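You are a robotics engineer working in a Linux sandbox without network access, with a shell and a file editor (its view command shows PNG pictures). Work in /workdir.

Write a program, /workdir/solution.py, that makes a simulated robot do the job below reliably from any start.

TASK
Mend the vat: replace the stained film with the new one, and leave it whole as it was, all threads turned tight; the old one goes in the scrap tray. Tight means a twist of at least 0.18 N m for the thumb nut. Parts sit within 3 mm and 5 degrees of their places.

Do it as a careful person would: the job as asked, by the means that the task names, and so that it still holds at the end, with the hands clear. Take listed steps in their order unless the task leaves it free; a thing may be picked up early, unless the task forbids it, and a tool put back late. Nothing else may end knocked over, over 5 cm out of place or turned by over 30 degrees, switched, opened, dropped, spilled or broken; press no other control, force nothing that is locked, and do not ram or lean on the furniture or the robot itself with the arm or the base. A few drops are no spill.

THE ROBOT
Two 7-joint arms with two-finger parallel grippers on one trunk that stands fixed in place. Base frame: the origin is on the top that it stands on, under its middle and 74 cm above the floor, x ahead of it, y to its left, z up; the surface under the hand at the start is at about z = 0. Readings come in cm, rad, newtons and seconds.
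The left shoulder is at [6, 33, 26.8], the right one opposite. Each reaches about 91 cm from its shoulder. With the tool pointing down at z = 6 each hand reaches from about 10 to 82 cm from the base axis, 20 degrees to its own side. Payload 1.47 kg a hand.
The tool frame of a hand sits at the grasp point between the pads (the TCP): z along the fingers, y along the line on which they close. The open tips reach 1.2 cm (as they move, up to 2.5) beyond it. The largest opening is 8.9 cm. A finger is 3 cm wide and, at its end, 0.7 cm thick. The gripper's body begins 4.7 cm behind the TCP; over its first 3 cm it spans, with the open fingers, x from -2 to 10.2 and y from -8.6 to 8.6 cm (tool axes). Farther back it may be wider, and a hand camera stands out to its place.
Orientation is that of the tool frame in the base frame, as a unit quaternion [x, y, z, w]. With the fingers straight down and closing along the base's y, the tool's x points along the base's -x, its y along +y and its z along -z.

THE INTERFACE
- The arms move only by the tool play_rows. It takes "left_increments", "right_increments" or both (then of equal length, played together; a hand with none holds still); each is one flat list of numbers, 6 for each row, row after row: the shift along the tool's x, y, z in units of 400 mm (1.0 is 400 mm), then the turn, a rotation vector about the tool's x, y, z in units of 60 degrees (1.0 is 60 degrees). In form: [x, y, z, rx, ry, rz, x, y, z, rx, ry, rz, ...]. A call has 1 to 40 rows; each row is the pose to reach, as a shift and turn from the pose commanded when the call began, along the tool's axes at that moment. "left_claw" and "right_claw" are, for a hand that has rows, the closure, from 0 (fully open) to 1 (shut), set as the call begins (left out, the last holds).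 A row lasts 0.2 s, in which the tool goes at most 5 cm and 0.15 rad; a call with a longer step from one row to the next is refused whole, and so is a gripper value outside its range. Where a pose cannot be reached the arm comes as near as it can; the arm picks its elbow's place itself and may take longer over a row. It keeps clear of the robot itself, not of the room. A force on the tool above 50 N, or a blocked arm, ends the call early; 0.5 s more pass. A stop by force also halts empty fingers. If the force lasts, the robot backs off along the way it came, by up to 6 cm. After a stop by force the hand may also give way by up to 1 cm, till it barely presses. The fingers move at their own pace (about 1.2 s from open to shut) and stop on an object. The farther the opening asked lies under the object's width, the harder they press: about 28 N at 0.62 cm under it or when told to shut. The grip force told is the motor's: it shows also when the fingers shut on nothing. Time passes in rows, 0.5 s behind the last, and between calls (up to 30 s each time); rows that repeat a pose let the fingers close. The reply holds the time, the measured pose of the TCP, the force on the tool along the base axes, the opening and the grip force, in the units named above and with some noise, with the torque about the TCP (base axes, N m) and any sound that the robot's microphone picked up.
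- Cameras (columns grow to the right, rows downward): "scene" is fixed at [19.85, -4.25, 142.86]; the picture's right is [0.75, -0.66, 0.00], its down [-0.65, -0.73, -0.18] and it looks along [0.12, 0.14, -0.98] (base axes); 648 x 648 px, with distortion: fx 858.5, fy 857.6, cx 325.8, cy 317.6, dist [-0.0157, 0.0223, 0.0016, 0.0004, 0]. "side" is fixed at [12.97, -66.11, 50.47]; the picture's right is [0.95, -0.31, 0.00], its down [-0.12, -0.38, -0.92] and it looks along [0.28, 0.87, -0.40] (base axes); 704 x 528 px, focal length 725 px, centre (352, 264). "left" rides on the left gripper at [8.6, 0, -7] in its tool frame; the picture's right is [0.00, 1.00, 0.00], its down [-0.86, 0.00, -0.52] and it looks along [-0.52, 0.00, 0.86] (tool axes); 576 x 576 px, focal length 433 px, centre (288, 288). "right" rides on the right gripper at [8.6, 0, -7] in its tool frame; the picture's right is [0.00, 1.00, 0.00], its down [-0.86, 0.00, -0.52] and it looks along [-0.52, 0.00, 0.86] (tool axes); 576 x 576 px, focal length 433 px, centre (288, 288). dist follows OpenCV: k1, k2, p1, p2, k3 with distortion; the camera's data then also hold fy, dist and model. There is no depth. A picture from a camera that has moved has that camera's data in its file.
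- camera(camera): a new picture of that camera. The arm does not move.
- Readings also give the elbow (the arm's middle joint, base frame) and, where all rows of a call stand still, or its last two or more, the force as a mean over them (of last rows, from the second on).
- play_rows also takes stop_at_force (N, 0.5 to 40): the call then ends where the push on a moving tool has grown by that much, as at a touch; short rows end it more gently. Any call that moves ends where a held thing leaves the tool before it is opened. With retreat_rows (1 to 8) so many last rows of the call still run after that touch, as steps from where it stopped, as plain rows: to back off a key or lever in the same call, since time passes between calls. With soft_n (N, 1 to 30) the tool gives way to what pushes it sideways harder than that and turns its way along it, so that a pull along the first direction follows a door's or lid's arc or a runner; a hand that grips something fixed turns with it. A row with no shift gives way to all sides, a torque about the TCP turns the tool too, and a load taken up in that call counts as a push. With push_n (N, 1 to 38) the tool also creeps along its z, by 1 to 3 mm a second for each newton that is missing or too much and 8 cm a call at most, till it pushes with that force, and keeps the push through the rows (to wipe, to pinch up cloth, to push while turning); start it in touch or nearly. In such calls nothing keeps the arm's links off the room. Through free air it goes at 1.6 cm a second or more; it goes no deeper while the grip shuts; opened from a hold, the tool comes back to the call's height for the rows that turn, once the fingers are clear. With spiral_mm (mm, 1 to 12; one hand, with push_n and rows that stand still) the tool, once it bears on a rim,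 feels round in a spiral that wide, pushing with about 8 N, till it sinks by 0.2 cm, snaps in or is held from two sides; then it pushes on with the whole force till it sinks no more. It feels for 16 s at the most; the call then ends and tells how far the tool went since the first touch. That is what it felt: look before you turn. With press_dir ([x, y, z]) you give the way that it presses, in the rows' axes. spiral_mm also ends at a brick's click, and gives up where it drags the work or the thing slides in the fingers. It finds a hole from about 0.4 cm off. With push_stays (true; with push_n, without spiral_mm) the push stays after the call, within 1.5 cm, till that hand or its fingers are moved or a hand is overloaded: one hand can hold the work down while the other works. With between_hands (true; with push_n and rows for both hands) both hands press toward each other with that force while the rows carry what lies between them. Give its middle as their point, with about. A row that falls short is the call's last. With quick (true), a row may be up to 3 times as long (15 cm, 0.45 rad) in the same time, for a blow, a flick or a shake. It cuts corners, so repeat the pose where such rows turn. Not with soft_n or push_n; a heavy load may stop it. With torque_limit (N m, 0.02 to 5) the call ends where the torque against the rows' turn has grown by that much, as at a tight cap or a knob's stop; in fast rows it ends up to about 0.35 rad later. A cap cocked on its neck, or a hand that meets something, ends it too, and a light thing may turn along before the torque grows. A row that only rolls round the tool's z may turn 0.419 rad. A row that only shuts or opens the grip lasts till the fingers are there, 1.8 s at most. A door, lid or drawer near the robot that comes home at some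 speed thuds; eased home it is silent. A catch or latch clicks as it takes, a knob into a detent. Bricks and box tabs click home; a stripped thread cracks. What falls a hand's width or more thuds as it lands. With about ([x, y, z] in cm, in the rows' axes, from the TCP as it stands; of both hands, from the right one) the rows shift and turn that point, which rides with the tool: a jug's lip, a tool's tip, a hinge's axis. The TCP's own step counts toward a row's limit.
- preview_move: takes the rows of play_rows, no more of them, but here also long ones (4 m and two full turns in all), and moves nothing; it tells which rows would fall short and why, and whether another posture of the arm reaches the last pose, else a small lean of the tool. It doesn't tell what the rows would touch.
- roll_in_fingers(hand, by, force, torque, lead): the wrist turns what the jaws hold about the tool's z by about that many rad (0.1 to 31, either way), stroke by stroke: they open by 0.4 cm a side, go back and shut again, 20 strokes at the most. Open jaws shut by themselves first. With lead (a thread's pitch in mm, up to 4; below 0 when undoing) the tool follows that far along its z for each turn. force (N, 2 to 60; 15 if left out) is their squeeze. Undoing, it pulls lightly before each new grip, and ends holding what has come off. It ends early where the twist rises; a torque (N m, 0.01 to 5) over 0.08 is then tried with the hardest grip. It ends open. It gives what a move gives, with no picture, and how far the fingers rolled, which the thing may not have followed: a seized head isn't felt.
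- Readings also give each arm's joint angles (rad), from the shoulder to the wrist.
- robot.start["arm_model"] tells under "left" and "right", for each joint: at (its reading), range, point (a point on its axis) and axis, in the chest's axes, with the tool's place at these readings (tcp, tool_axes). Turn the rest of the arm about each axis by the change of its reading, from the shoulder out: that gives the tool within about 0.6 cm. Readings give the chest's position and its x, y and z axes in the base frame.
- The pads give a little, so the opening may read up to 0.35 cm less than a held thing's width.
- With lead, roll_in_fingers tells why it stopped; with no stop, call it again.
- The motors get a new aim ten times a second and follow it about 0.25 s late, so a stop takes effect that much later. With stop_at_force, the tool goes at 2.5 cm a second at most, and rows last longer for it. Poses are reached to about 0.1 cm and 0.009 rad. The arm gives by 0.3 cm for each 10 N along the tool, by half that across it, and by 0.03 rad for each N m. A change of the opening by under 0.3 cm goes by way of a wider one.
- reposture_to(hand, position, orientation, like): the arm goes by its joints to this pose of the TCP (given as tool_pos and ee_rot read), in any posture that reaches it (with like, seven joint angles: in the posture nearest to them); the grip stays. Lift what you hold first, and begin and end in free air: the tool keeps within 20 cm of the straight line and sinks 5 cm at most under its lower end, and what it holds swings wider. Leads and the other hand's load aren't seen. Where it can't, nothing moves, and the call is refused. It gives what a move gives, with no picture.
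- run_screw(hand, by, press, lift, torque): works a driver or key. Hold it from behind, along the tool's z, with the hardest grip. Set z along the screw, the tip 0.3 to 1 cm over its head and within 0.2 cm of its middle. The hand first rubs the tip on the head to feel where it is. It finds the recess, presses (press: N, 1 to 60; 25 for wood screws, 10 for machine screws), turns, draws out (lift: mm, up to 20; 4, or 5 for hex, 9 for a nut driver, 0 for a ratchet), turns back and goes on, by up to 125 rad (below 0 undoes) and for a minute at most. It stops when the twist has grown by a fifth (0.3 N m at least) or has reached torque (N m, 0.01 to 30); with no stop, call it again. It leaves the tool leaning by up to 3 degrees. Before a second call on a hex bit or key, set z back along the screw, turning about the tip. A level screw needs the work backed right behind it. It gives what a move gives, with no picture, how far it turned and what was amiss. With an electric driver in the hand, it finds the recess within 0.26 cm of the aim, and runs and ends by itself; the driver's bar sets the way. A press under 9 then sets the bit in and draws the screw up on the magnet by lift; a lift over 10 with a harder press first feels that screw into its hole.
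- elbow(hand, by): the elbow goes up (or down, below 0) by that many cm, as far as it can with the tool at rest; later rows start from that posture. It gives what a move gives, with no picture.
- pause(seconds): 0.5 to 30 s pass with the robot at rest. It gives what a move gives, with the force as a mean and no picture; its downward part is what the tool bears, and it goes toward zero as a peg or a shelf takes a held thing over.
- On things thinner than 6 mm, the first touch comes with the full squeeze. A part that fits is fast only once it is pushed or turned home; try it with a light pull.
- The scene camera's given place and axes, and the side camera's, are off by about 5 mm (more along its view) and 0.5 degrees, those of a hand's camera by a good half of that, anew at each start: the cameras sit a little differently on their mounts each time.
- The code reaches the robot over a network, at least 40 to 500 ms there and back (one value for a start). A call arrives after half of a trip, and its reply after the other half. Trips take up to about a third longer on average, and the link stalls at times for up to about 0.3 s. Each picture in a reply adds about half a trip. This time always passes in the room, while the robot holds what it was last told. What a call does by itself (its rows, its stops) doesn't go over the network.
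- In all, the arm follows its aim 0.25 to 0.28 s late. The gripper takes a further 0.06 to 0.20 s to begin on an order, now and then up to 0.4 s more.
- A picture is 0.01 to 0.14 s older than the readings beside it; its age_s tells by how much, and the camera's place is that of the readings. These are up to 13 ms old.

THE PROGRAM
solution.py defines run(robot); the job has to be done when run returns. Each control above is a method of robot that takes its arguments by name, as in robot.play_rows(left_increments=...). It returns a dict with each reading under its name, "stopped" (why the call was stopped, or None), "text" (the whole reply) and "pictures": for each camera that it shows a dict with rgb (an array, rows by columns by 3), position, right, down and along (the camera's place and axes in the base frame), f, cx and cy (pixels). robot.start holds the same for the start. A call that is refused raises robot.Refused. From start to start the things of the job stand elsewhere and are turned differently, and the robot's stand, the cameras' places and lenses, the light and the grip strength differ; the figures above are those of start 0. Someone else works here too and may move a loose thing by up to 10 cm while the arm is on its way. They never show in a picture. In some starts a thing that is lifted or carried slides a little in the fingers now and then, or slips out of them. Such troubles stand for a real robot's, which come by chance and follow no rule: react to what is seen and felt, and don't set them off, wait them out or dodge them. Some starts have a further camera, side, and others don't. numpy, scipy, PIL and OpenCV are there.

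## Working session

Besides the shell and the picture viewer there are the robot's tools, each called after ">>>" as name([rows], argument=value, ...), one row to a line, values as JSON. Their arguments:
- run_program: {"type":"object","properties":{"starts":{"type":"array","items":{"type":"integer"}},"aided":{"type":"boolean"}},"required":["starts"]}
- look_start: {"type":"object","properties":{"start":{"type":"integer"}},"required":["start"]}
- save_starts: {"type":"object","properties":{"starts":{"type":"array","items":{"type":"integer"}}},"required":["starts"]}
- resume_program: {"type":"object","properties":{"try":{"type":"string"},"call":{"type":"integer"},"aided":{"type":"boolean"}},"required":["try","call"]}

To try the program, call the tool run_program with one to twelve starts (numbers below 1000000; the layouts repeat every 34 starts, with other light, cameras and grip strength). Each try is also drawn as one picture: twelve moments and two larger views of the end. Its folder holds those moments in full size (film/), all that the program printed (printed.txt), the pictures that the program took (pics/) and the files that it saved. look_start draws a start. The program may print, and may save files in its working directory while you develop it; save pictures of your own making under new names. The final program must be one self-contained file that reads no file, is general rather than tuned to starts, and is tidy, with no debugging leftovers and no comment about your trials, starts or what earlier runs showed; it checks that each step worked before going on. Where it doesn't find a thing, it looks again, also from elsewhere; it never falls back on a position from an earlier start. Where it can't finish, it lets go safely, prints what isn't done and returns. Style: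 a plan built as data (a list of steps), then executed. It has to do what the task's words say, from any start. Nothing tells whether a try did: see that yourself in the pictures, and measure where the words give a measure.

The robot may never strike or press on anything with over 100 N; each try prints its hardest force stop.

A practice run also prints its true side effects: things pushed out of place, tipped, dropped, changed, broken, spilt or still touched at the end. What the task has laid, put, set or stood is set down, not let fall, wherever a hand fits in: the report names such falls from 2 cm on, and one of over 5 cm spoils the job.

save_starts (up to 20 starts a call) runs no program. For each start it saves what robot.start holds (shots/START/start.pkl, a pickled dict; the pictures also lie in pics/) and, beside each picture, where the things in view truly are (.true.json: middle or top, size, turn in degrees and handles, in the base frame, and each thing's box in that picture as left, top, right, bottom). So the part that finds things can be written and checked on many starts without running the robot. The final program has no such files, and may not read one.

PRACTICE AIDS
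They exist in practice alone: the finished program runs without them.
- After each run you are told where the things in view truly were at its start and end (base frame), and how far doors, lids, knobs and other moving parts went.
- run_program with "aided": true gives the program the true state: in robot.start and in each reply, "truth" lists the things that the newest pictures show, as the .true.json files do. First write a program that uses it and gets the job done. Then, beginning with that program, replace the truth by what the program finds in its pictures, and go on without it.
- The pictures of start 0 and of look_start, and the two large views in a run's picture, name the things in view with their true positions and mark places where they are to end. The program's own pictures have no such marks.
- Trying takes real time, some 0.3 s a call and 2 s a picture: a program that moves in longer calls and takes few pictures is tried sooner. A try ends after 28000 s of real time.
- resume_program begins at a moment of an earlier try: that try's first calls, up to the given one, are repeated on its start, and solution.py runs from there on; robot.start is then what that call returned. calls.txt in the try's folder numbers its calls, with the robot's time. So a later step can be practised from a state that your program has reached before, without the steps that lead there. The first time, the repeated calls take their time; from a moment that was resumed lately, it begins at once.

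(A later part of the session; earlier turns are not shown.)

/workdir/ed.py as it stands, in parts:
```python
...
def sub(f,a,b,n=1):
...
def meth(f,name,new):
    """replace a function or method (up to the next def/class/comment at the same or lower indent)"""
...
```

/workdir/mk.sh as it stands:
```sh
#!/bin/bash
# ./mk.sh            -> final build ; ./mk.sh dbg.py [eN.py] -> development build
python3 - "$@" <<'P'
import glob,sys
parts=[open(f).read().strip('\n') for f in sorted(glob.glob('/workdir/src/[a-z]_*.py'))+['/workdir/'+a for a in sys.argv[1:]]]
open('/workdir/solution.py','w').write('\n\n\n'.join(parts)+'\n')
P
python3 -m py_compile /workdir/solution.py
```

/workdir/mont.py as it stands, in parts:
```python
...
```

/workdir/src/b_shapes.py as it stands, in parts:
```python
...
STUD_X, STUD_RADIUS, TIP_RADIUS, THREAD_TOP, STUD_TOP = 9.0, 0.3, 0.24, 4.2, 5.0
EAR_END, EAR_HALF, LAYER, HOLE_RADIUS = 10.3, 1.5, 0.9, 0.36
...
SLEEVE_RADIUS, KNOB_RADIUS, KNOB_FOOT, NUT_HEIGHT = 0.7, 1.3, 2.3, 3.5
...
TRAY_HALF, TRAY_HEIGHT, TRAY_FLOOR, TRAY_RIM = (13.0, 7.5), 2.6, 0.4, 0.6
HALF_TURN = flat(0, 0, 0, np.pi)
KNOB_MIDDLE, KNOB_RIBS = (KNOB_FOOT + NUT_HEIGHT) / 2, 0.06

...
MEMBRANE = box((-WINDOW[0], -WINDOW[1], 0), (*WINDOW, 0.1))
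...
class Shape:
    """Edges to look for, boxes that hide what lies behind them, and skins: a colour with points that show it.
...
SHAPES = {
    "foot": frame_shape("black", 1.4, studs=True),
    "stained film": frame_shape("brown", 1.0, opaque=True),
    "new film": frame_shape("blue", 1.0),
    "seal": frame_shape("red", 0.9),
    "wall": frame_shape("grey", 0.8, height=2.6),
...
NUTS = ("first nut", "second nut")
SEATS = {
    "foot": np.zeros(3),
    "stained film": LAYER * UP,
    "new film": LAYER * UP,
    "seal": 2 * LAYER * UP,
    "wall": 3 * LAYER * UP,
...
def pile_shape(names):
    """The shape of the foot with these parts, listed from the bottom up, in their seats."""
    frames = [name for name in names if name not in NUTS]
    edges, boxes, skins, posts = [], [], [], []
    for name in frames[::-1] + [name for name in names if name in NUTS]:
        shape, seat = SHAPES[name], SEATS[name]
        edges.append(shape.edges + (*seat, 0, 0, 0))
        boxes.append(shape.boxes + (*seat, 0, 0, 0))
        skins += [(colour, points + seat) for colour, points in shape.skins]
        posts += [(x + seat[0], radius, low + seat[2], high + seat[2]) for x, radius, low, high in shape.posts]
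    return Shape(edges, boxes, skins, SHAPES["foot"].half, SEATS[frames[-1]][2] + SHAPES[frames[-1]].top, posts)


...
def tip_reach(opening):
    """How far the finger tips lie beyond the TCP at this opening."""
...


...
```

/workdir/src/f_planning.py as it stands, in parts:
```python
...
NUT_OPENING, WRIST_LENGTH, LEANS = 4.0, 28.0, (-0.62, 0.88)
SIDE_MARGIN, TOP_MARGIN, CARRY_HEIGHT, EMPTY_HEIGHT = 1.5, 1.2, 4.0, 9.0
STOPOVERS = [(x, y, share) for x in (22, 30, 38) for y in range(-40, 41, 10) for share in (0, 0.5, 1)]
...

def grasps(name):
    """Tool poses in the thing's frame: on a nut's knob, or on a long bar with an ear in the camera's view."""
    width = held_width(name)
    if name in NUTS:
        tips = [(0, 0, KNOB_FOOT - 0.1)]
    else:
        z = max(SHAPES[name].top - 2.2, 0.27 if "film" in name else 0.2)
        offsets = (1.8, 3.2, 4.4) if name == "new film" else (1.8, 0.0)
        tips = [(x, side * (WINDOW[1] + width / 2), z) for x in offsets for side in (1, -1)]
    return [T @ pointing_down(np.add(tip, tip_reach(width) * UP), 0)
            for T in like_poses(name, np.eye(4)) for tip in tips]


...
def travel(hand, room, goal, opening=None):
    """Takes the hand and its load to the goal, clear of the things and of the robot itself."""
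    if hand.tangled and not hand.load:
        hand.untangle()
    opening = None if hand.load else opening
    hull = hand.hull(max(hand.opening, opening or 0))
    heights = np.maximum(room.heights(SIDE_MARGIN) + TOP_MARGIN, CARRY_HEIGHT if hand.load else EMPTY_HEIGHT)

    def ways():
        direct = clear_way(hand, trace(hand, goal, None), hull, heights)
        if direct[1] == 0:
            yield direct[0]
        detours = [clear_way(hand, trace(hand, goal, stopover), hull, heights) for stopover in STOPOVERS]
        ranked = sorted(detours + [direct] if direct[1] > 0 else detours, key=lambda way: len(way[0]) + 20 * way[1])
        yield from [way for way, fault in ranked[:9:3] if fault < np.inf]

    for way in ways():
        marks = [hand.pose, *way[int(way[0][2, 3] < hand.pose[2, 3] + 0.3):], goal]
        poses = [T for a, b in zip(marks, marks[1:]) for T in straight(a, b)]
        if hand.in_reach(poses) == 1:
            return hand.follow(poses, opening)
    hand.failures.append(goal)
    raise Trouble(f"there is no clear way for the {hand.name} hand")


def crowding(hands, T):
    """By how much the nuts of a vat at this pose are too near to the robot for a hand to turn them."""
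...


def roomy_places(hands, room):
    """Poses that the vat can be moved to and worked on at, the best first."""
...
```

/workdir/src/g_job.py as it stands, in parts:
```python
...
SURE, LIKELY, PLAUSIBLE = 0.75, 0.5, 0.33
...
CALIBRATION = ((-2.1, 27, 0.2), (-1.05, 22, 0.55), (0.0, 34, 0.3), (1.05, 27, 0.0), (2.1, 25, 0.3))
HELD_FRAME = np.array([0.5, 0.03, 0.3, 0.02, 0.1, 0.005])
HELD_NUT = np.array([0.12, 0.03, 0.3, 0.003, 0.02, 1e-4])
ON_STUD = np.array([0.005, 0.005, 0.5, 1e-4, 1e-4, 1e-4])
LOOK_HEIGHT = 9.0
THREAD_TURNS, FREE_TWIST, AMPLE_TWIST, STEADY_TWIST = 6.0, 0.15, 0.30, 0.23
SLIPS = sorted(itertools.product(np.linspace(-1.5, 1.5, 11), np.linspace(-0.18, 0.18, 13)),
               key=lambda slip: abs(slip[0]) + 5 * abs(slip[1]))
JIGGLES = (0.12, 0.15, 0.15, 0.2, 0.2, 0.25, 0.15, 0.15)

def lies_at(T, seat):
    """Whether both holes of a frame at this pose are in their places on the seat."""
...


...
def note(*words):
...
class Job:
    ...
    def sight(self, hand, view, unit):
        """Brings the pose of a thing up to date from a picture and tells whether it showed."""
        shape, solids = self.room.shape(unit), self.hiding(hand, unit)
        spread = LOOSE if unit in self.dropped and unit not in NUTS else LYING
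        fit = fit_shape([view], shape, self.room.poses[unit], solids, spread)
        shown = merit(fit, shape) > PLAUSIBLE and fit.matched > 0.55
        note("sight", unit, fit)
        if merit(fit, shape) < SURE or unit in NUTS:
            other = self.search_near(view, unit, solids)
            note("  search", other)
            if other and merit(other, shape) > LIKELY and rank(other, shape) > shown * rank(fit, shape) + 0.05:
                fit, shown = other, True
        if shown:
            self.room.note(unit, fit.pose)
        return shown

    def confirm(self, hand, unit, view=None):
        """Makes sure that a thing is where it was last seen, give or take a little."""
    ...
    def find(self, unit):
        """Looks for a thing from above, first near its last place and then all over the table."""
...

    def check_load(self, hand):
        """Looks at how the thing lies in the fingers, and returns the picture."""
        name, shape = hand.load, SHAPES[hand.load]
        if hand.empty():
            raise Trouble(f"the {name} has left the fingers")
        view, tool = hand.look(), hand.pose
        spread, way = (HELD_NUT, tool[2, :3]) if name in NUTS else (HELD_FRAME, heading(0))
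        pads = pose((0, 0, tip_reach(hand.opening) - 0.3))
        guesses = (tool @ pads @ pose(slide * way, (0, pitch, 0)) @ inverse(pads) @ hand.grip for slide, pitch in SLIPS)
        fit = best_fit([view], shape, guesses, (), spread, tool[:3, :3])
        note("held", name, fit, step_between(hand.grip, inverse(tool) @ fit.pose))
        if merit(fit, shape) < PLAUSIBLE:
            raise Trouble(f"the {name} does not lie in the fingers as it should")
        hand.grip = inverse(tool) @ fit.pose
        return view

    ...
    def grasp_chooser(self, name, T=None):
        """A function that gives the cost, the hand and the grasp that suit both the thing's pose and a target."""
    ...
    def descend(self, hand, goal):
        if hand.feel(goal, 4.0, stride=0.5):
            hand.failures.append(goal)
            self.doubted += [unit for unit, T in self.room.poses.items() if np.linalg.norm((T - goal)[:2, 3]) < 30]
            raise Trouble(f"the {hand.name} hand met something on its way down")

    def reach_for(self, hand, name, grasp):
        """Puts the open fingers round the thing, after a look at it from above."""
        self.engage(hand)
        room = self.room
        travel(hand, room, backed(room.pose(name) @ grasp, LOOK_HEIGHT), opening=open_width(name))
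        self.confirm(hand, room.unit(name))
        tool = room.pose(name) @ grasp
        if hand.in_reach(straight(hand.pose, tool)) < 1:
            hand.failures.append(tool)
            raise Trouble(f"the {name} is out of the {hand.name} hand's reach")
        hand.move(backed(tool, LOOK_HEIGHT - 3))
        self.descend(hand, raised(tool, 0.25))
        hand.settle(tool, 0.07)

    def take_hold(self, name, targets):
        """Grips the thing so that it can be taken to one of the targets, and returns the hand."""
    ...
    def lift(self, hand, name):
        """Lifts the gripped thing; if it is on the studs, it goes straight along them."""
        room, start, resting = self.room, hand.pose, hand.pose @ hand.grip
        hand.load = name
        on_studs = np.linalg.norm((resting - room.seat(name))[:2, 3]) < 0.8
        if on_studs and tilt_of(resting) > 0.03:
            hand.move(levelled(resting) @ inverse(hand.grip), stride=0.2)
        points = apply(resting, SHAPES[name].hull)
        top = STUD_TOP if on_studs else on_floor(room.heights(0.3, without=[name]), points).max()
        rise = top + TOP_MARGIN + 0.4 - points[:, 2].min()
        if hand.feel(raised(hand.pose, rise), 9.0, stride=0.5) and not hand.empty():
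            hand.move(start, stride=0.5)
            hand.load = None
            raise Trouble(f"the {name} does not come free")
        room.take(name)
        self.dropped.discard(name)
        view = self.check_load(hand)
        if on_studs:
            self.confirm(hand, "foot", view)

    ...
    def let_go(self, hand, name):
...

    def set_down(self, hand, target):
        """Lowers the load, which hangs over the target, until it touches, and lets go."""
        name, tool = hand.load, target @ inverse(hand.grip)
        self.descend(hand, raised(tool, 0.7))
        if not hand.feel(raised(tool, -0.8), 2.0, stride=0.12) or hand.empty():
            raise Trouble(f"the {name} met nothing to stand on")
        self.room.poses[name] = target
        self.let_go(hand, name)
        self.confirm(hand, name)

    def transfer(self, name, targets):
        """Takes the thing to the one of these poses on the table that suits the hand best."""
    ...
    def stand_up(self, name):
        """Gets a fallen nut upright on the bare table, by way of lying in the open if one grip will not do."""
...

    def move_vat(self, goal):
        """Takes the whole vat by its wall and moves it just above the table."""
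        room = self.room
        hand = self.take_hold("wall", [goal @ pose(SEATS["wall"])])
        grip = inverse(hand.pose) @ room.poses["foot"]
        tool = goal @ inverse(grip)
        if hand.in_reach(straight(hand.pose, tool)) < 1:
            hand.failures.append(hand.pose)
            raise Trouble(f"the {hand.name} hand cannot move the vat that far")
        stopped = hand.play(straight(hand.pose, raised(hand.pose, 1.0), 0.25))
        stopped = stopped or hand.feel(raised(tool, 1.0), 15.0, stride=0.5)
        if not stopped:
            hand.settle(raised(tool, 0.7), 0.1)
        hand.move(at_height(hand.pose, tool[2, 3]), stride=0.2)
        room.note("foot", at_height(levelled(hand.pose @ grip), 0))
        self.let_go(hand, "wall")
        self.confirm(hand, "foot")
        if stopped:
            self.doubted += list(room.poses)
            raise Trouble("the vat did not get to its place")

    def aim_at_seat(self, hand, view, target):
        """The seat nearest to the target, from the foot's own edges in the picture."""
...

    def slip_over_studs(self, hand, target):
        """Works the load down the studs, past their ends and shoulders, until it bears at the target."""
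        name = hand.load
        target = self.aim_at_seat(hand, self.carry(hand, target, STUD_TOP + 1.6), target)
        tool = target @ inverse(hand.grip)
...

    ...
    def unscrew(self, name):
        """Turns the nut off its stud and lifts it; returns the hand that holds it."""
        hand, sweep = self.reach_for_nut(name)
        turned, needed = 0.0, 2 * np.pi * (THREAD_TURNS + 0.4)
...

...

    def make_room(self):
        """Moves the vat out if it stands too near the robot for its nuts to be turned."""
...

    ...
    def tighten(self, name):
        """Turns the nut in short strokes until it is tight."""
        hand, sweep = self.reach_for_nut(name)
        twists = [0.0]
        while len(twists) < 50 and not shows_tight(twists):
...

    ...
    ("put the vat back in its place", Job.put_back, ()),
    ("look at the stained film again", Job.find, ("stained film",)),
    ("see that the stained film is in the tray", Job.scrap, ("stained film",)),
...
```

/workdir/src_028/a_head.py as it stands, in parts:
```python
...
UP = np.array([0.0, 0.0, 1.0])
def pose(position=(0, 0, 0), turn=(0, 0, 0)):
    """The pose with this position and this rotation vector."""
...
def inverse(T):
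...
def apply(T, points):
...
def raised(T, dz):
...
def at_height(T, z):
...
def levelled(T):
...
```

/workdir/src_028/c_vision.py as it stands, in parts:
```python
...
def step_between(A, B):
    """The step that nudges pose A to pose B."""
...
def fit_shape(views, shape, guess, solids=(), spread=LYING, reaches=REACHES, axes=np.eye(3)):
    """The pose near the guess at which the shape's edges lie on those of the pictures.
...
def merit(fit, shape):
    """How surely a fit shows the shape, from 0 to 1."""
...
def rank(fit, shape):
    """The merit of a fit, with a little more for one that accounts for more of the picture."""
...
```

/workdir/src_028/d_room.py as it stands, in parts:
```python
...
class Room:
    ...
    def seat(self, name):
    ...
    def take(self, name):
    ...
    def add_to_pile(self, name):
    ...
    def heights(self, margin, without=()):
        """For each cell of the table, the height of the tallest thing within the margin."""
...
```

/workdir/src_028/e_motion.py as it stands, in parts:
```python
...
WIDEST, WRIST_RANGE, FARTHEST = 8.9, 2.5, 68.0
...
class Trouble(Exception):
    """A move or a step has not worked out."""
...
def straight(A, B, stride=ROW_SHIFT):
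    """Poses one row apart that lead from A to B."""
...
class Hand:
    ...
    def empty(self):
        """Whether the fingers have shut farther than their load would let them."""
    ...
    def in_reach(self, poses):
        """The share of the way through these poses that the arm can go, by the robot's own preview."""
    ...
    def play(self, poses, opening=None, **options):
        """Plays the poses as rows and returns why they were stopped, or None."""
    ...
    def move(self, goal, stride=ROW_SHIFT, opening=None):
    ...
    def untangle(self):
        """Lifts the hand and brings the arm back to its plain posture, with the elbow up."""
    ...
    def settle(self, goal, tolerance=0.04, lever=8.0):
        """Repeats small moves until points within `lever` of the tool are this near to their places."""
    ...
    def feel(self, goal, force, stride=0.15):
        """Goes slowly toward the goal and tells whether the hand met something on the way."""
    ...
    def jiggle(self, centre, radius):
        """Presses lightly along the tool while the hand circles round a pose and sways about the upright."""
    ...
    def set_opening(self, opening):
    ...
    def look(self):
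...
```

```bash
cd /workdir && cat t22.py && cat t21.py && cat t20.py && cat dev.py && ls -d runs/* | tail -3
```

```text
from t20 import *
import random
def pads_of(tool,op): return apply(tool,(0,0,tip_reach(op)-0.3))
def slid(tool,op,T,drop,swing,roll=0):
    p=pads_of(tool,op); return pose(p-drop*UP,swing*tool[:3,1]+roll*tool[:3,0])@pose(-p)@T
def xshift(tool,op,A,B):
    p=pads_of(tool,op); return abs((apply(B@inverse(A),p)-p)@tool[:3,0])
def method(v,name,tool,op,T,drops,swings,reaches):
    shape=SHAPES[name]; spread=HELD_NUT if name in NUTS else HELD_FRAME
    fits=[fit_shape([v],shape,slid(tool,op,T,d,s),(),spread,reaches,tool[:3,:3]) for d in drops for s in (swings if name not in NUTS else [0])]
    return max(fits,key=lambda f:merit(f,shape)-0.2*xshift(tool,op,T,f.pose))
random.seed(1); items=[]
for d in sorted(glob.glob('runs/029_start*')+glob.glob('runs/025_start*')):
    L=open(d+'/log.txt').read().split('\n')
    for a,b in zip(L,L[1:]):
        m=re.match(r'held (.*?) <.*> m(\S+) n(\d+) c(\S+) \((.*) \| (.*)\)',b)
        if m and np.abs(np.array(m.group(5).split(),float)).max()<0.15 and float(m.group(2))>0.66: items.append((d,re.search(r'pic (\d+)',a).group(1),m.group(1)))
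random.shuffle(items); by={}
for it in items: by.setdefault(it[2],[]).append(it)
items=sum([by[k][:n] for k,n in (('wall',14),('seal',8),('new film',6),('stained film',4),('first nut',6))],[])
M={'A':(np.arange(0,1.3,0.25),np.linspace(-.15,.15,11),REACHES),
   'B':(np.arange(0,1.3,0.4),np.linspace(-.15,.15,7),(18,14,10,6,4,3,2,2)),
   'C':(np.arange(0,1.3,0.4),np.linspace(-.16,.16,9),(14,10,8,6,4,2,2))}
res={k:[] for k in M}
for d,n,name in items:
    o,tool,v=hv(d,n); shape=SHAPES[name]
    ref=fit_shape([v],shape,tool@o['grip'],(),HELD_NUT if name in NUTS else HELD_FRAME,axes=tool[:3,:3])
    side=np.sign(o['grip'][1,3])
    drop=random.uniform(0.1,1.1 if name in NUTS or name=='wall' else 0.5); sw=0 if name in NUTS else random.uniform(-.13,.13); ro=0 if name in NUTS else -side*random.uniform(0,0.06 if name!='wall' else 0.025)
    T=slid(tool,o['op'],ref.pose,-drop,sw,ro); line='%s %s %s m%.2f'%(d[5:],n,name,ref.matched); bad=False
    for k,a in M.items():
        t=time.time(); f=method(v,name,tool,o['op'],T,*a); e=np.abs(apply(f.pose,shape.hull)-apply(ref.pose,shape.hull)).max()
        res[k].append((e,time.time()-t)); line+='  %s e%.2f m%.2f'%(k,e,f.matched); bad|=e>0.15
    if bad: print(line)
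for k,r in res.items(): r=np.array(r); print(k,(r[:,0]>0.15).sum(),(r[:,0]>0.3).sum(),len(r),r[:,1].mean())
from t20 import *
d=sys.argv[1]; ims=[]
for n in sys.argv[2:]:
    o,tool,v=hv(d,n); r=Room(); r.poses=o['poses']; r.pile=o['pile']
    g=fit_shape([v],SHAPES[o['load']],tool@o['grip'],(),HELD_FRAME,axes=tool[:3,:3]) if o['load'] else None
    so=r.solids(without=r.pile)+([(g.pose,SHAPES[o['load']].boxes)] if g else [])
    f=fit_shape([v],r.shape('foot'),r.poses['foot'],so); print(n,f.matched,desc(f.pose),o['pic'].get('age_s'))
    f2=fit_shape([v],r.shape('foot'),f.pose,so,LOOSE); print('   ',f2.matched,desc(f2.pose))
    ims.append(overlay(v,[(r.shape('foot'),f.pose,so)],1.3))
mont(ims,2,'v/a.jpg')
from dev import *
import time
def hv(d,n):
    o=load(d,n); tool=toolpose(o['p'],o['q'])
    v=View(o['pic'],o['mount'],tool,o['op'],[(tool@o['grip'],MEMBRANE[None])] if o['load']=='new film' else []); return o,tool,v
def f6(s): return '(%.2f %.2f %.2f | %.1f %.1f %.1f)'%(*s[:3],*np.degrees(s[3:]))
if __name__=='__main__':
    d=sys.argv[1]; ims=[]; g0=None
    for n in sys.argv[2:]:
        o,tool,v=hv(d,n); shape=SHAPES[o['load']]
        if g0 is None: g0=o['grip']
        pads=pose((0,0,tip_reach(o['op'])-0.3)); fits=[]
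        for x,z,p in itertools.product(np.linspace(-1.5,1.5,7),(0,0.5,1),np.linspace(-0.24,0.24,9)):
            fits.append(fit_shape([v],shape,tool@pads@pose((x,0,z),(0,p,0))@inverse(pads)@g0,(),np.array([0.5,0.03,0.5,0.03,0.1,0.005]),axes=tool[:3,:3]))
        fits.sort(key=lambda f:-f.matched)
        print(n,[('%.2f'%f.matched,f6(step_between(g0,inverse(tool)@f.pose))) for f in fits[:3]], sum(f.matched>fits[0].matched-0.05 for f in fits))
        ims.append(overlay(v,[(shape,fits[0].pose,())]))
    mont(ims,3,'v/a.jpg',0.8)
import glob,pickle,sys,os
for f in sorted(glob.glob('/workdir/src/[a-z]_*.py')): exec(compile(open(f).read(),f,'exec'))
from mont import mont,load
np.set_printoptions(precision=3,suppress=True,linewidth=200)
def toolpose(p,q): return pose(p,Rotation.from_quat(q).as_rotvec())
def vw(d,n,mount=None):
    o=load(d,n); v=View(o['pic'],mount,toolpose(o['p'],o['q']),o['op']); v.truth=o['truth']; return v
TN={'foot':'vat foot','seal':'seal frame','wall':'vat wall','new film':'new film','stained film':'stained film','tray':'scrap tray'}
def tpose(truth,name,k=0):
    t=[t for t in truth if t['name']==TN.get(name,'thumb nut') and 'centre' in t][k]
    return flat(t['centre'][0],t['centre'][1],t['foot_top_z'][0],np.radians(t['yaw']))
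def desc(T): return '%.3f %.3f %.3f yaw %.2f tilt %.2f'%(*T[:3,3],np.degrees(yaw_of(T)),np.degrees(min(tilt_of(T),np.pi-tilt_of(T))))
def overlay(v,items,scale=1,crop=None):
    im=cv2.resize(v.rgb[:,:,::-1].copy(),None,fx=scale,fy=scale,interpolation=cv2.INTER_CUBIC)
    for shape,T,solids in items:
        p,n,o,s=v.match_edges(shape,T,solids,2)
        for q,oo,ss in zip(v.project(p),o,s):
            cv2.circle(im,tuple(np.round(((q+0.5)*scale-0.5)*16).astype(int)),12,(0,255,0) if ss>0 and abs(oo)<1.2 else (255,0,255),-1,cv2.LINE_AA,4)
    return im
runs/029_start111
runs/029_start112
runs/029_start113
```

```bash
cd /workdir && cp -r src src_029 && grep -h "^held" runs/029_start*/log.txt runs/028_start*/log.txt | sed -E 's/^held (.*) <.*> m([0-9.]+) n([0-9]+) c([0-9.]+).*/\1|\2|\4/' | python3 -c "
import sys,numpy as np,collections
d=collections.defaultdict(list)
for l in sys.stdin:
    n,m,c=l.strip().split('|'); d[n].append((float(m),float(c)))
for n,v in d.items():
    v=np.array(v); print(n,len(v),'m',np.percentile(v[:,0],[0,5,10,25,50,90]).round(2),'c',np.percentile(v[:,1],[0,5,25,50]).round(2))
"; grep -h "^  search" -B1 runs/029_start104/log.txt runs/029_start105/log.txt | grep -v "^--" | paste - - | grep -v nut | cut -c1-200
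```

```text
first nut 100 m [0.73 0.78 0.8  0.83 0.88 0.92] c [0.7  0.77 0.84 0.85]
second nut 102 m [0.73 0.77 0.79 0.83 0.86 0.92] c [0.65 0.77 0.84 0.85]
wall 58 m [0.4  0.46 0.54 0.72 0.76 0.85] c [0.75 0.78 0.82 0.85]
seal 49 m [0.69 0.77 0.79 0.81 0.84 0.93] c [0.88 0.97 0.98 0.98]
stained film 24 m [0.77 0.84 0.84 0.86 0.89 0.94] c [0.95 0.96 0.98 0.98]
new film 27 m [0.53 0.74 0.79 0.8  0.85 0.91] c [0.87 0.93 0.96 0.98]
sight foot <20.71 -20.06 0.00 y138.8 t0.0> m0.70 n455 c0.95	  search <20.77 -20.09 0.00 y139.0 t0.0> m0.72 n433 c0.99
sight foot <20.68 -20.15 0.00 y138.6 t0.0> m0.85 n326 c0.74	  search <20.68 -20.14 0.00 y138.6 t0.0> m0.86 n326 c0.75
sight tray <34.28 14.41 -0.00 y1.2 t0.0> m0.79 n51 c0.86	  search <39.40 14.43 -0.00 y0.2 t0.0> m0.90 n44 c0.95
sight tray <39.76 14.53 -0.00 y-4.2 t0.0> m0.50 n109 c0.60	  search <34.39 15.84 -0.00 y0.2 t0.0> m0.85 n94 c0.73
sight stained film <34.34 17.02 1.31 y-0.2 t19.5> m0.16 n415 c0.13	  search <36.52 12.69 0.42 y0.4 t0.2> m0.98 n404 c0.99
sight tray <34.50 15.78 -0.00 y0.1 t0.0> m0.63 n232 c0.58	  search <34.76 14.55 -0.00 y0.0 t0.0> m0.82 n232 c1.00
sight foot <20.69 -20.09 0.00 y139.0 t0.0> m0.70 n274 c0.98	  search <20.65 -20.07 0.00 y139.0 t0.0> m0.73 n273 c0.98
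sight foot <20.59 -20.20 0.00 y139.0 t0.0> m0.63 n396 c0.97	  search <20.57 -20.18 0.00 y138.9 t0.0> m0.61 n399 c0.97
sight foot <20.52 -20.27 0.01 y139.3 t0.0> m0.77 n815 c0.97	  search <18.87 -14.18 0.01 y140.8 t0.0> m0.06 n1163 c0.57
sight foot <20.52 -20.26 0.01 y139.5 t0.0> m0.79 n706 c0.92	  search <20.51 -20.26 0.01 y139.4 t0.0> m0.79 n706 c0.92
sight foot <20.39 -20.27 0.01 y139.4 t0.0> m0.76 n810 c0.93	  search <25.98 -22.78 0.01 y155.7 t0.0> m0.16 n1162 c0.60
sight foot <20.36 -20.21 0.01 y138.8 t0.0> m0.79 n1149 c0.94	  search <20.36 -20.20 0.01 y139.0 t0.0> m0.79 n1152 c0.94
sight foot <24.85 -16.06 0.00 y115.8 t0.0> m0.71 n358 c0.97	  search <24.86 -16.05 0.00 y115.7 t0.0> m0.69 n368 c0.97
sight tray <34.73 9.31 -0.00 y0.3 t0.0> m0.67 n232 c1.00	  search <34.73 9.31 -0.00 y0.3 t0.0> m0.67 n232 c1.00
sight foot <24.83 -16.04 0.00 y115.9 t0.0> m0.74 n267 c0.98	  search <24.83 -16.04 0.00 y115.9 t0.0> m0.74 n267 c0.98
sight foot <24.83 -16.10 0.00 y115.9 t0.0> m0.63 n442 c0.94	  search <24.81 -16.06 0.00 y115.9 t0.0> m0.60 n444 c0.94
sight foot <24.83 -16.12 0.01 y115.9 t0.0> m0.70 n454 c0.97	  search <24.84 -16.12 0.01 y115.8 t0.0> m0.70 n454 c0.97
sight foot <24.83 -16.15 0.01 y115.8 t0.0> m0.66 n550 c0.98	  search <24.90 -16.28 0.01 y115.1 t0.0> m0.54 n576 c0.94
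sight foot <24.94 -16.19 0.01 y116.1 t0.0> m0.74 n856 c0.97	  search <24.46 -10.00 0.01 y120.8 t0.0> m0.06 n1158 c0.54
sight foot <24.96 -16.24 0.01 y116.2 t0.0> m0.76 n1174 c0.95	  search <24.96 -16.24 0.01 y116.2 t0.0> m0.76 n1174 c0.95
sight foot <24.82 -16.29 0.01 y116.4 t0.0> m0.72 n751 c0.97	  search <29.69 -25.24 0.01 y74.1 t0.0> m0.07 n1215 c0.46
sight foot <24.83 -16.28 0.01 y116.2 t0.0> m0.71 n1113 c0.94	  search <24.84 -16.27 0.01 y116.3 t0.0> m0.71 n1113 c0.94
sight foot <24.96 -16.27 0.01 y116.2 t0.0> m0.75 n1361 c0.92	  search <24.96 -16.27 0.01 y116.2 t0.0> m0.74 n1361 c0.92
sight foot <24.95 -16.24 0.01 y116.2 t0.0> m0.76 n1117 c0.94	  search <24.95 -16.24 0.01 y116.2 t0.0> m0.76 n1117 c0.94
sight foot <24.94 -16.31 0.01 y116.1 t0.0> m0.73 n1236 c0.99	  search <24.94 -16.31 0.01 y116.2 t0.0> m0.72 n1237 c0.99
sight foot <20.93 -14.09 0.00 y70.3 t0.0> m0.73 n1236 c1.00	  search <20.93 -14.09 0.00 y70.3 t0.0> m0.73 n1237 c1.00
```

```bash
cd /workdir && cat > p30.py <<'EOF'
from ed import *
# shapes
sub('b','''    edges, boxes, skins, posts = [], [], [], []
    for name in frames[::-1]''','''    edges, skins, posts = [], [], []
    boxes = [MEMBRANE + (0, 0, LAYER, 0, 0, 0)] if len(frames) > 1 else []
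    for name in frames[::-1]''')
sub('b','''    return Shape(edges, boxes, skins, SHAPES["foot"].half, SEATS[frames[-1]][2] + SHAPES[frames[-1]].top, posts)''',
'''    top = SEATS[frames[-1]][2] + SHAPES[frames[-1]].top
    return Shape(edges, boxes, skins, SHAPES["foot"].half, top, posts, PLAY_ON_STUDS)''')
sub('b','''KNOB_MIDDLE, KNOB_RIBS = (KNOB_FOOT + NUT_HEIGHT) / 2, 0.06''','''KNOB_MIDDLE, KNOB_RIBS, PLAY_ON_STUDS = (KNOB_FOOT + NUT_HEIGHT) / 2, 0.06, 0.03''')
# planning
sub('f','SIDE_MARGIN, TOP_MARGIN, CARRY_HEIGHT, EMPTY_HEIGHT = 1.5, 1.2, 4.0, 9.0','SIDE_MARGIN, CARRY_HEIGHT, EMPTY_HEIGHT = 1.5, 4.0, 9.0')
sub('f','''def grasps(name):''','''def headroom(load):
    """How far a hand with this load keeps above things; a frame may sag in the fingers."""
    return 1.2 if load in (None, *NUTS) else 2.8


def grasps(name):''')
sub('f','room.heights(SIDE_MARGIN) + TOP_MARGIN,','room.heights(SIDE_MARGIN) + headroom(hand.load),')
# job
sub('g','''SLIPS = sorted(itertools.product(np.linspace(-1.5, 1.5, 11), np.linspace(-0.18, 0.18, 13)),
               key=lambda slip: abs(slip[0]) + 5 * abs(slip[1]))
''','''SLIDES, SWINGS, WIDE_REACHES = (0.0, 0.4, 0.8, 1.2), np.linspace(-0.15, 0.15, 7), (18, 14, 10, 6, 4, 3, 2, 2)
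''')
sub('g','HELD_FRAME = np.array([0.5, 0.03, 0.3, 0.02, 0.1, 0.005])','HELD_FRAME = np.array([0.5, 0.03, 0.3, 0.02, 0.1, 0.005])')
sub('g','''            if other and merit(other, shape) > LIKELY and rank(other, shape) > shown * rank(fit, shape) + 0.05:
                fit, shown = other, True
''','''            if other and merit(other, shape) > LIKELY:
                lead = 0.05 + 0.03 * min(np.linalg.norm((other.pose - fit.pose)[:2, 3]), 6) * (unit not in NUTS)
                if not shown or rank(other, shape) > rank(fit, shape) + lead:
                    fit, shown = other, True
''')
meth('g','check_load','''
    def check_load(self, hand, exact=False):
        """Looks at how far the load has slid down and swung in the fingers, and returns the picture."""
        name, shape = hand.load, SHAPES[hand.load]
        view, tool = hand.look(), hand.pose
        if hand.empty():
            raise Trouble(f"the {name} has left the fingers")
        before, pads = tool @ hand.grip, apply(tool, (0, 0, tip_reach(hand.opening) - 0.3))
        spread, swings = (HELD_NUT, [0.0]) if name in NUTS else (HELD_FRAME, SWINGS)
        guesses = [pose(pads - slide * UP, swing * tool[:3, 1]) @ pose(-pads) @ before
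                   for slide in SLIDES for swing in swings]

        def likelihood(fit):
            sideways = (apply(fit.pose @ inverse(before), pads) - pads)[:2]
            return merit(fit, shape) - 0.2 * np.linalg.norm(sideways)

        fit = max((fit_shape([view], shape, guess, (), spread, WIDE_REACHES, tool[:3, :3]) for guess in guesses),
                  key=likelihood)
        note("held", name, fit, step_between(hand.grip, inverse(tool) @ fit.pose))
        if likelihood(fit) > PLAUSIBLE:
            hand.grip = inverse(tool) @ fit.pose
        if exact and (likelihood(fit) <= PLAUSIBLE or fit.matched < 0.6):
            raise Trouble(f"the {name} does not lie in the fingers as it should")
        return view
''')
sub('g','if hand.feel(goal, 4.0, stride=0.5):','if hand.feel(goal, 4.0, stride=0.3):')
sub('g','rise = top + TOP_MARGIN + 0.4 - points[:, 2].min()','rise = top + headroom(name) + 0.2 - points[:, 2].min()')
meth('g','carry','''
    def carry(self, hand, target, top, exact=False):
        """Brings the load over the target, clear of what is this high, and returns a picture from there."""
        height = max(top + headroom(hand.load) + 0.3, CARRY_HEIGHT + target[2, 3] * (top == 0))
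        travel(hand, self.room, at_height(target, height) @ inverse(hand.grip))
        return self.check_load(hand, exact)
''')
EOF
python3 p30.py && grep -n "self.carry(" src/g_job.py
```

```text
397:        self.carry(hand, target, CARRY_HEIGHT + target[2, 3])
481:        target = self.aim_at_seat(hand, self.carry(hand, target, STUD_TOP + 1.6), target)
642:        self.confirm(hand, "tray", self.carry(hand, target, CARRY_HEIGHT + 0.5))
```

```bash
cd /workdir && cat > p31.py <<'EOF'
from ed import *
meth('g','carry','''
    def carry(self, hand, target, height, exact=False):
        """Brings the load over the target, to this height, and returns a picture from there."""
        travel(hand, self.room, at_height(target, height) @ inverse(hand.grip))
        return self.check_load(hand, exact)
''')
sub('g','self.carry(hand, target, CARRY_HEIGHT + 0.5))','self.carry(hand, target, TRAY_HEIGHT + headroom(name)))')
meth('g','set_down','''
    def set_down(self, hand, target):
        """Lowers the load, which hangs over the target, until it touches, and lets go."""
        name, tool = hand.load, target @ inverse(hand.grip)
        self.descend(hand, raised(tool, 0.9 if name in NUTS else 1.6))
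        if not hand.feel(raised(tool, -0.8), 2.0, stride=0.12) or hand.empty():
            raise Trouble(f"the {name} met nothing to stand on")
        self.room.poses[name] = target
        self.let_go(hand, name)
        self.confirm(hand, name)
''')
meth('g','move_vat','''
    def move_vat(self, goal):
        """Takes the vat by its wall and moves it: just above the table if both nuts are on, else along it."""
        room = self.room
        hand = self.take_hold("wall", [goal @ pose(SEATS["wall"])])
        grip = inverse(hand.pose) @ room.poses["foot"]
        tool, rise = goal @ inverse(grip), 1.0 if set(NUTS) <= set(room.pile) else 0.1
        if hand.in_reach(straight(hand.pose, tool)) < 1:
            hand.failures.append(hand.pose)
            raise Trouble(f"the {hand.name} hand cannot move the vat that far")
        stopped = hand.play(straight(hand.pose, raised(hand.pose, rise), 0.25))
        stopped = stopped or hand.feel(raised(tool, rise), 15.0, stride=0.5)
        if not stopped:
            hand.settle(raised(tool, 0.7 * rise), 0.1)
        hand.move(at_height(hand.pose, tool[2, 3]), stride=0.2)
        room.note("foot", at_height(levelled(hand.pose @ grip), 0))
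        self.let_go(hand, "wall")
        self.confirm(hand, "foot")
        if stopped:
            self.doubted += list(room.poses)
            raise Trouble("the vat did not get to its place")
''')
meth('g','slip_over_studs','''
    def realign(self, hand, target):
        """Levels a load that has slipped in the fingers, without lowering it; returns the tool pose for the target."""
        old = target @ inverse(hand.grip)
        self.check_load(hand)
        tool, shape = target @ inverse(hand.grip), SHAPES[hand.load]
        if np.linalg.norm(step_between(old, tool)[3:]) > 0.015:
            top = apply(hand.pose @ hand.grip, shape.hull)[:, 2].max()
            hand.feel(raised(tool, top - shape.top - target[2, 3]), 4.0)
        return tool

    def slip_over_studs(self, hand, target):
        """Works the load down the studs, past their ends and shoulders, until it bears at the target."""
        name = hand.load
        view = self.carry(hand, target, STUD_TOP + headroom(name) + 0.3, exact=True)
        target = self.aim_at_seat(hand, view, target)
        tool = target @ inverse(hand.grip)
        above = raised(tool, STUD_TOP + 0.35 - target[2, 3])
        if not hand.feel(above, 2.5, stride=0.3):
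            hand.settle(above, 0.05, lever=0 if name in NUTS else 10)
        for radius in JIGGLES:
            hand.feel(raised(tool, -0.5), 2.5, stride=0.12)
            before = hand.pose[2, 3]
            hand.jiggle(tool, radius)
            note("insert", before - tool[2, 3], step_between(tool, hand.pose))
            if hand.empty():
                raise Trouble(f"the {name} has left the fingers")
            if hand.pose[2, 3] > before - 0.2:
                if hand.pose[2, 3] > tool[2, 3] + 0.4:
                    tool = self.realign(hand, target)
                if hand.pose[2, 3] < tool[2, 3] + 0.4:
                    return
        raise Trouble(f"the {name} sticks on the studs")
''')
meth('g','make_room','''
    def make_room(self, slack=0.0):
        """Moves the vat out if it stands too near the robot for its nuts to be turned."""
        room, hands = self.room, self.hands.values()
        if self.active.load or crowding(hands, room.poses["foot"]) <= slack:
            return
        choose = self.grasp_chooser("wall")
        for goal in roomy_places(hands, room)[:40]:
            if choose([goal @ pose(SEATS["wall"])])[0] < np.inf:
                note("move to", goal)
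                return self.move_vat(goal)
''')
sub('g','''        """Turns the nut off its stud and lifts it; returns the hand that holds it."""
''','''        """Turns the nut off its stud and lifts it; returns the hand that holds it."""
''')
sub('g','''        if name in NUTS:
            self.stand_up(name)
        if name not in self.room.poses or''','''        if name in NUTS:
            self.make_room(DRIFT)
            self.stand_up(name)
        if name not in self.room.poses or''')
sub('g','''        room = self.room
        if name in room.pile and name not in self.crooked:''','''        room = self.room
        self.make_room(DRIFT)
        if name in room.pile and name not in self.crooked:''')
sub('g','''        """Turns the nut in short strokes until it is tight."""
''','''        """Turns the nut in short strokes until it is tight."""
        self.make_room(DRIFT)
''')
sub('g','LOOK_HEIGHT = 9.0','LOOK_HEIGHT, DRIFT = 9.0, 0.6')
sub('g','''        if self.active.load or crowding(hands, room.poses["foot"]) <= slack:''','''        if self.active.load or "wall" not in room.pile or crowding(hands, room.poses["foot"]) <= slack:''')
meth('g','recover','''
    def write_off(self, hand):
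        """Counts the load as dropped if the fingers have lost it."""
        if hand.load and hand.empty():
            self.room.take(hand.load)
            self.room.poses[hand.load] = at_height(levelled(hand.pose @ hand.grip), 0)
            self.doubted[:0] = [hand.load, "foot", *NUTS]
            self.dropped.add(hand.load)
            hand.load = None

    def recover(self):
        """Gets the hand into free air after a step has failed, and finds what is in doubt."""
        hand, room = self.active, self.room
        self.write_off(hand)
        if hand.load is None:
            hand.set_opening(min(max(hand.opening + 1.3, 2.3), WIDEST))
        hand.feel(at_height(hand.pose, max(hand.pose[2, 3], 12)), 15.0, stride=0.5)
        self.write_off(hand)
        if hand.tangled:
            hand.untangle()
        while self.doubted:
            unit = self.doubted[0]
            if unit in room.poses:
                self.find(unit)
            self.doubted = [other for other in self.doubted if other != unit]
        for name in self.dropped - set(NUTS):
            if lies_at(room.poses[name], room.seat(name)):
                room.add_to_pile(name)
                self.dropped.remove(name)
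''')
sub('g','''    ("look at the stained film again", Job.find''','''    ("look at the scrap tray again", Job.find, ("tray",)),
    ("look at the stained film again", Job.find''')
EOF
python3 p31.py && ./mk.sh dbg.py && echo ok
```

```text
ok
```

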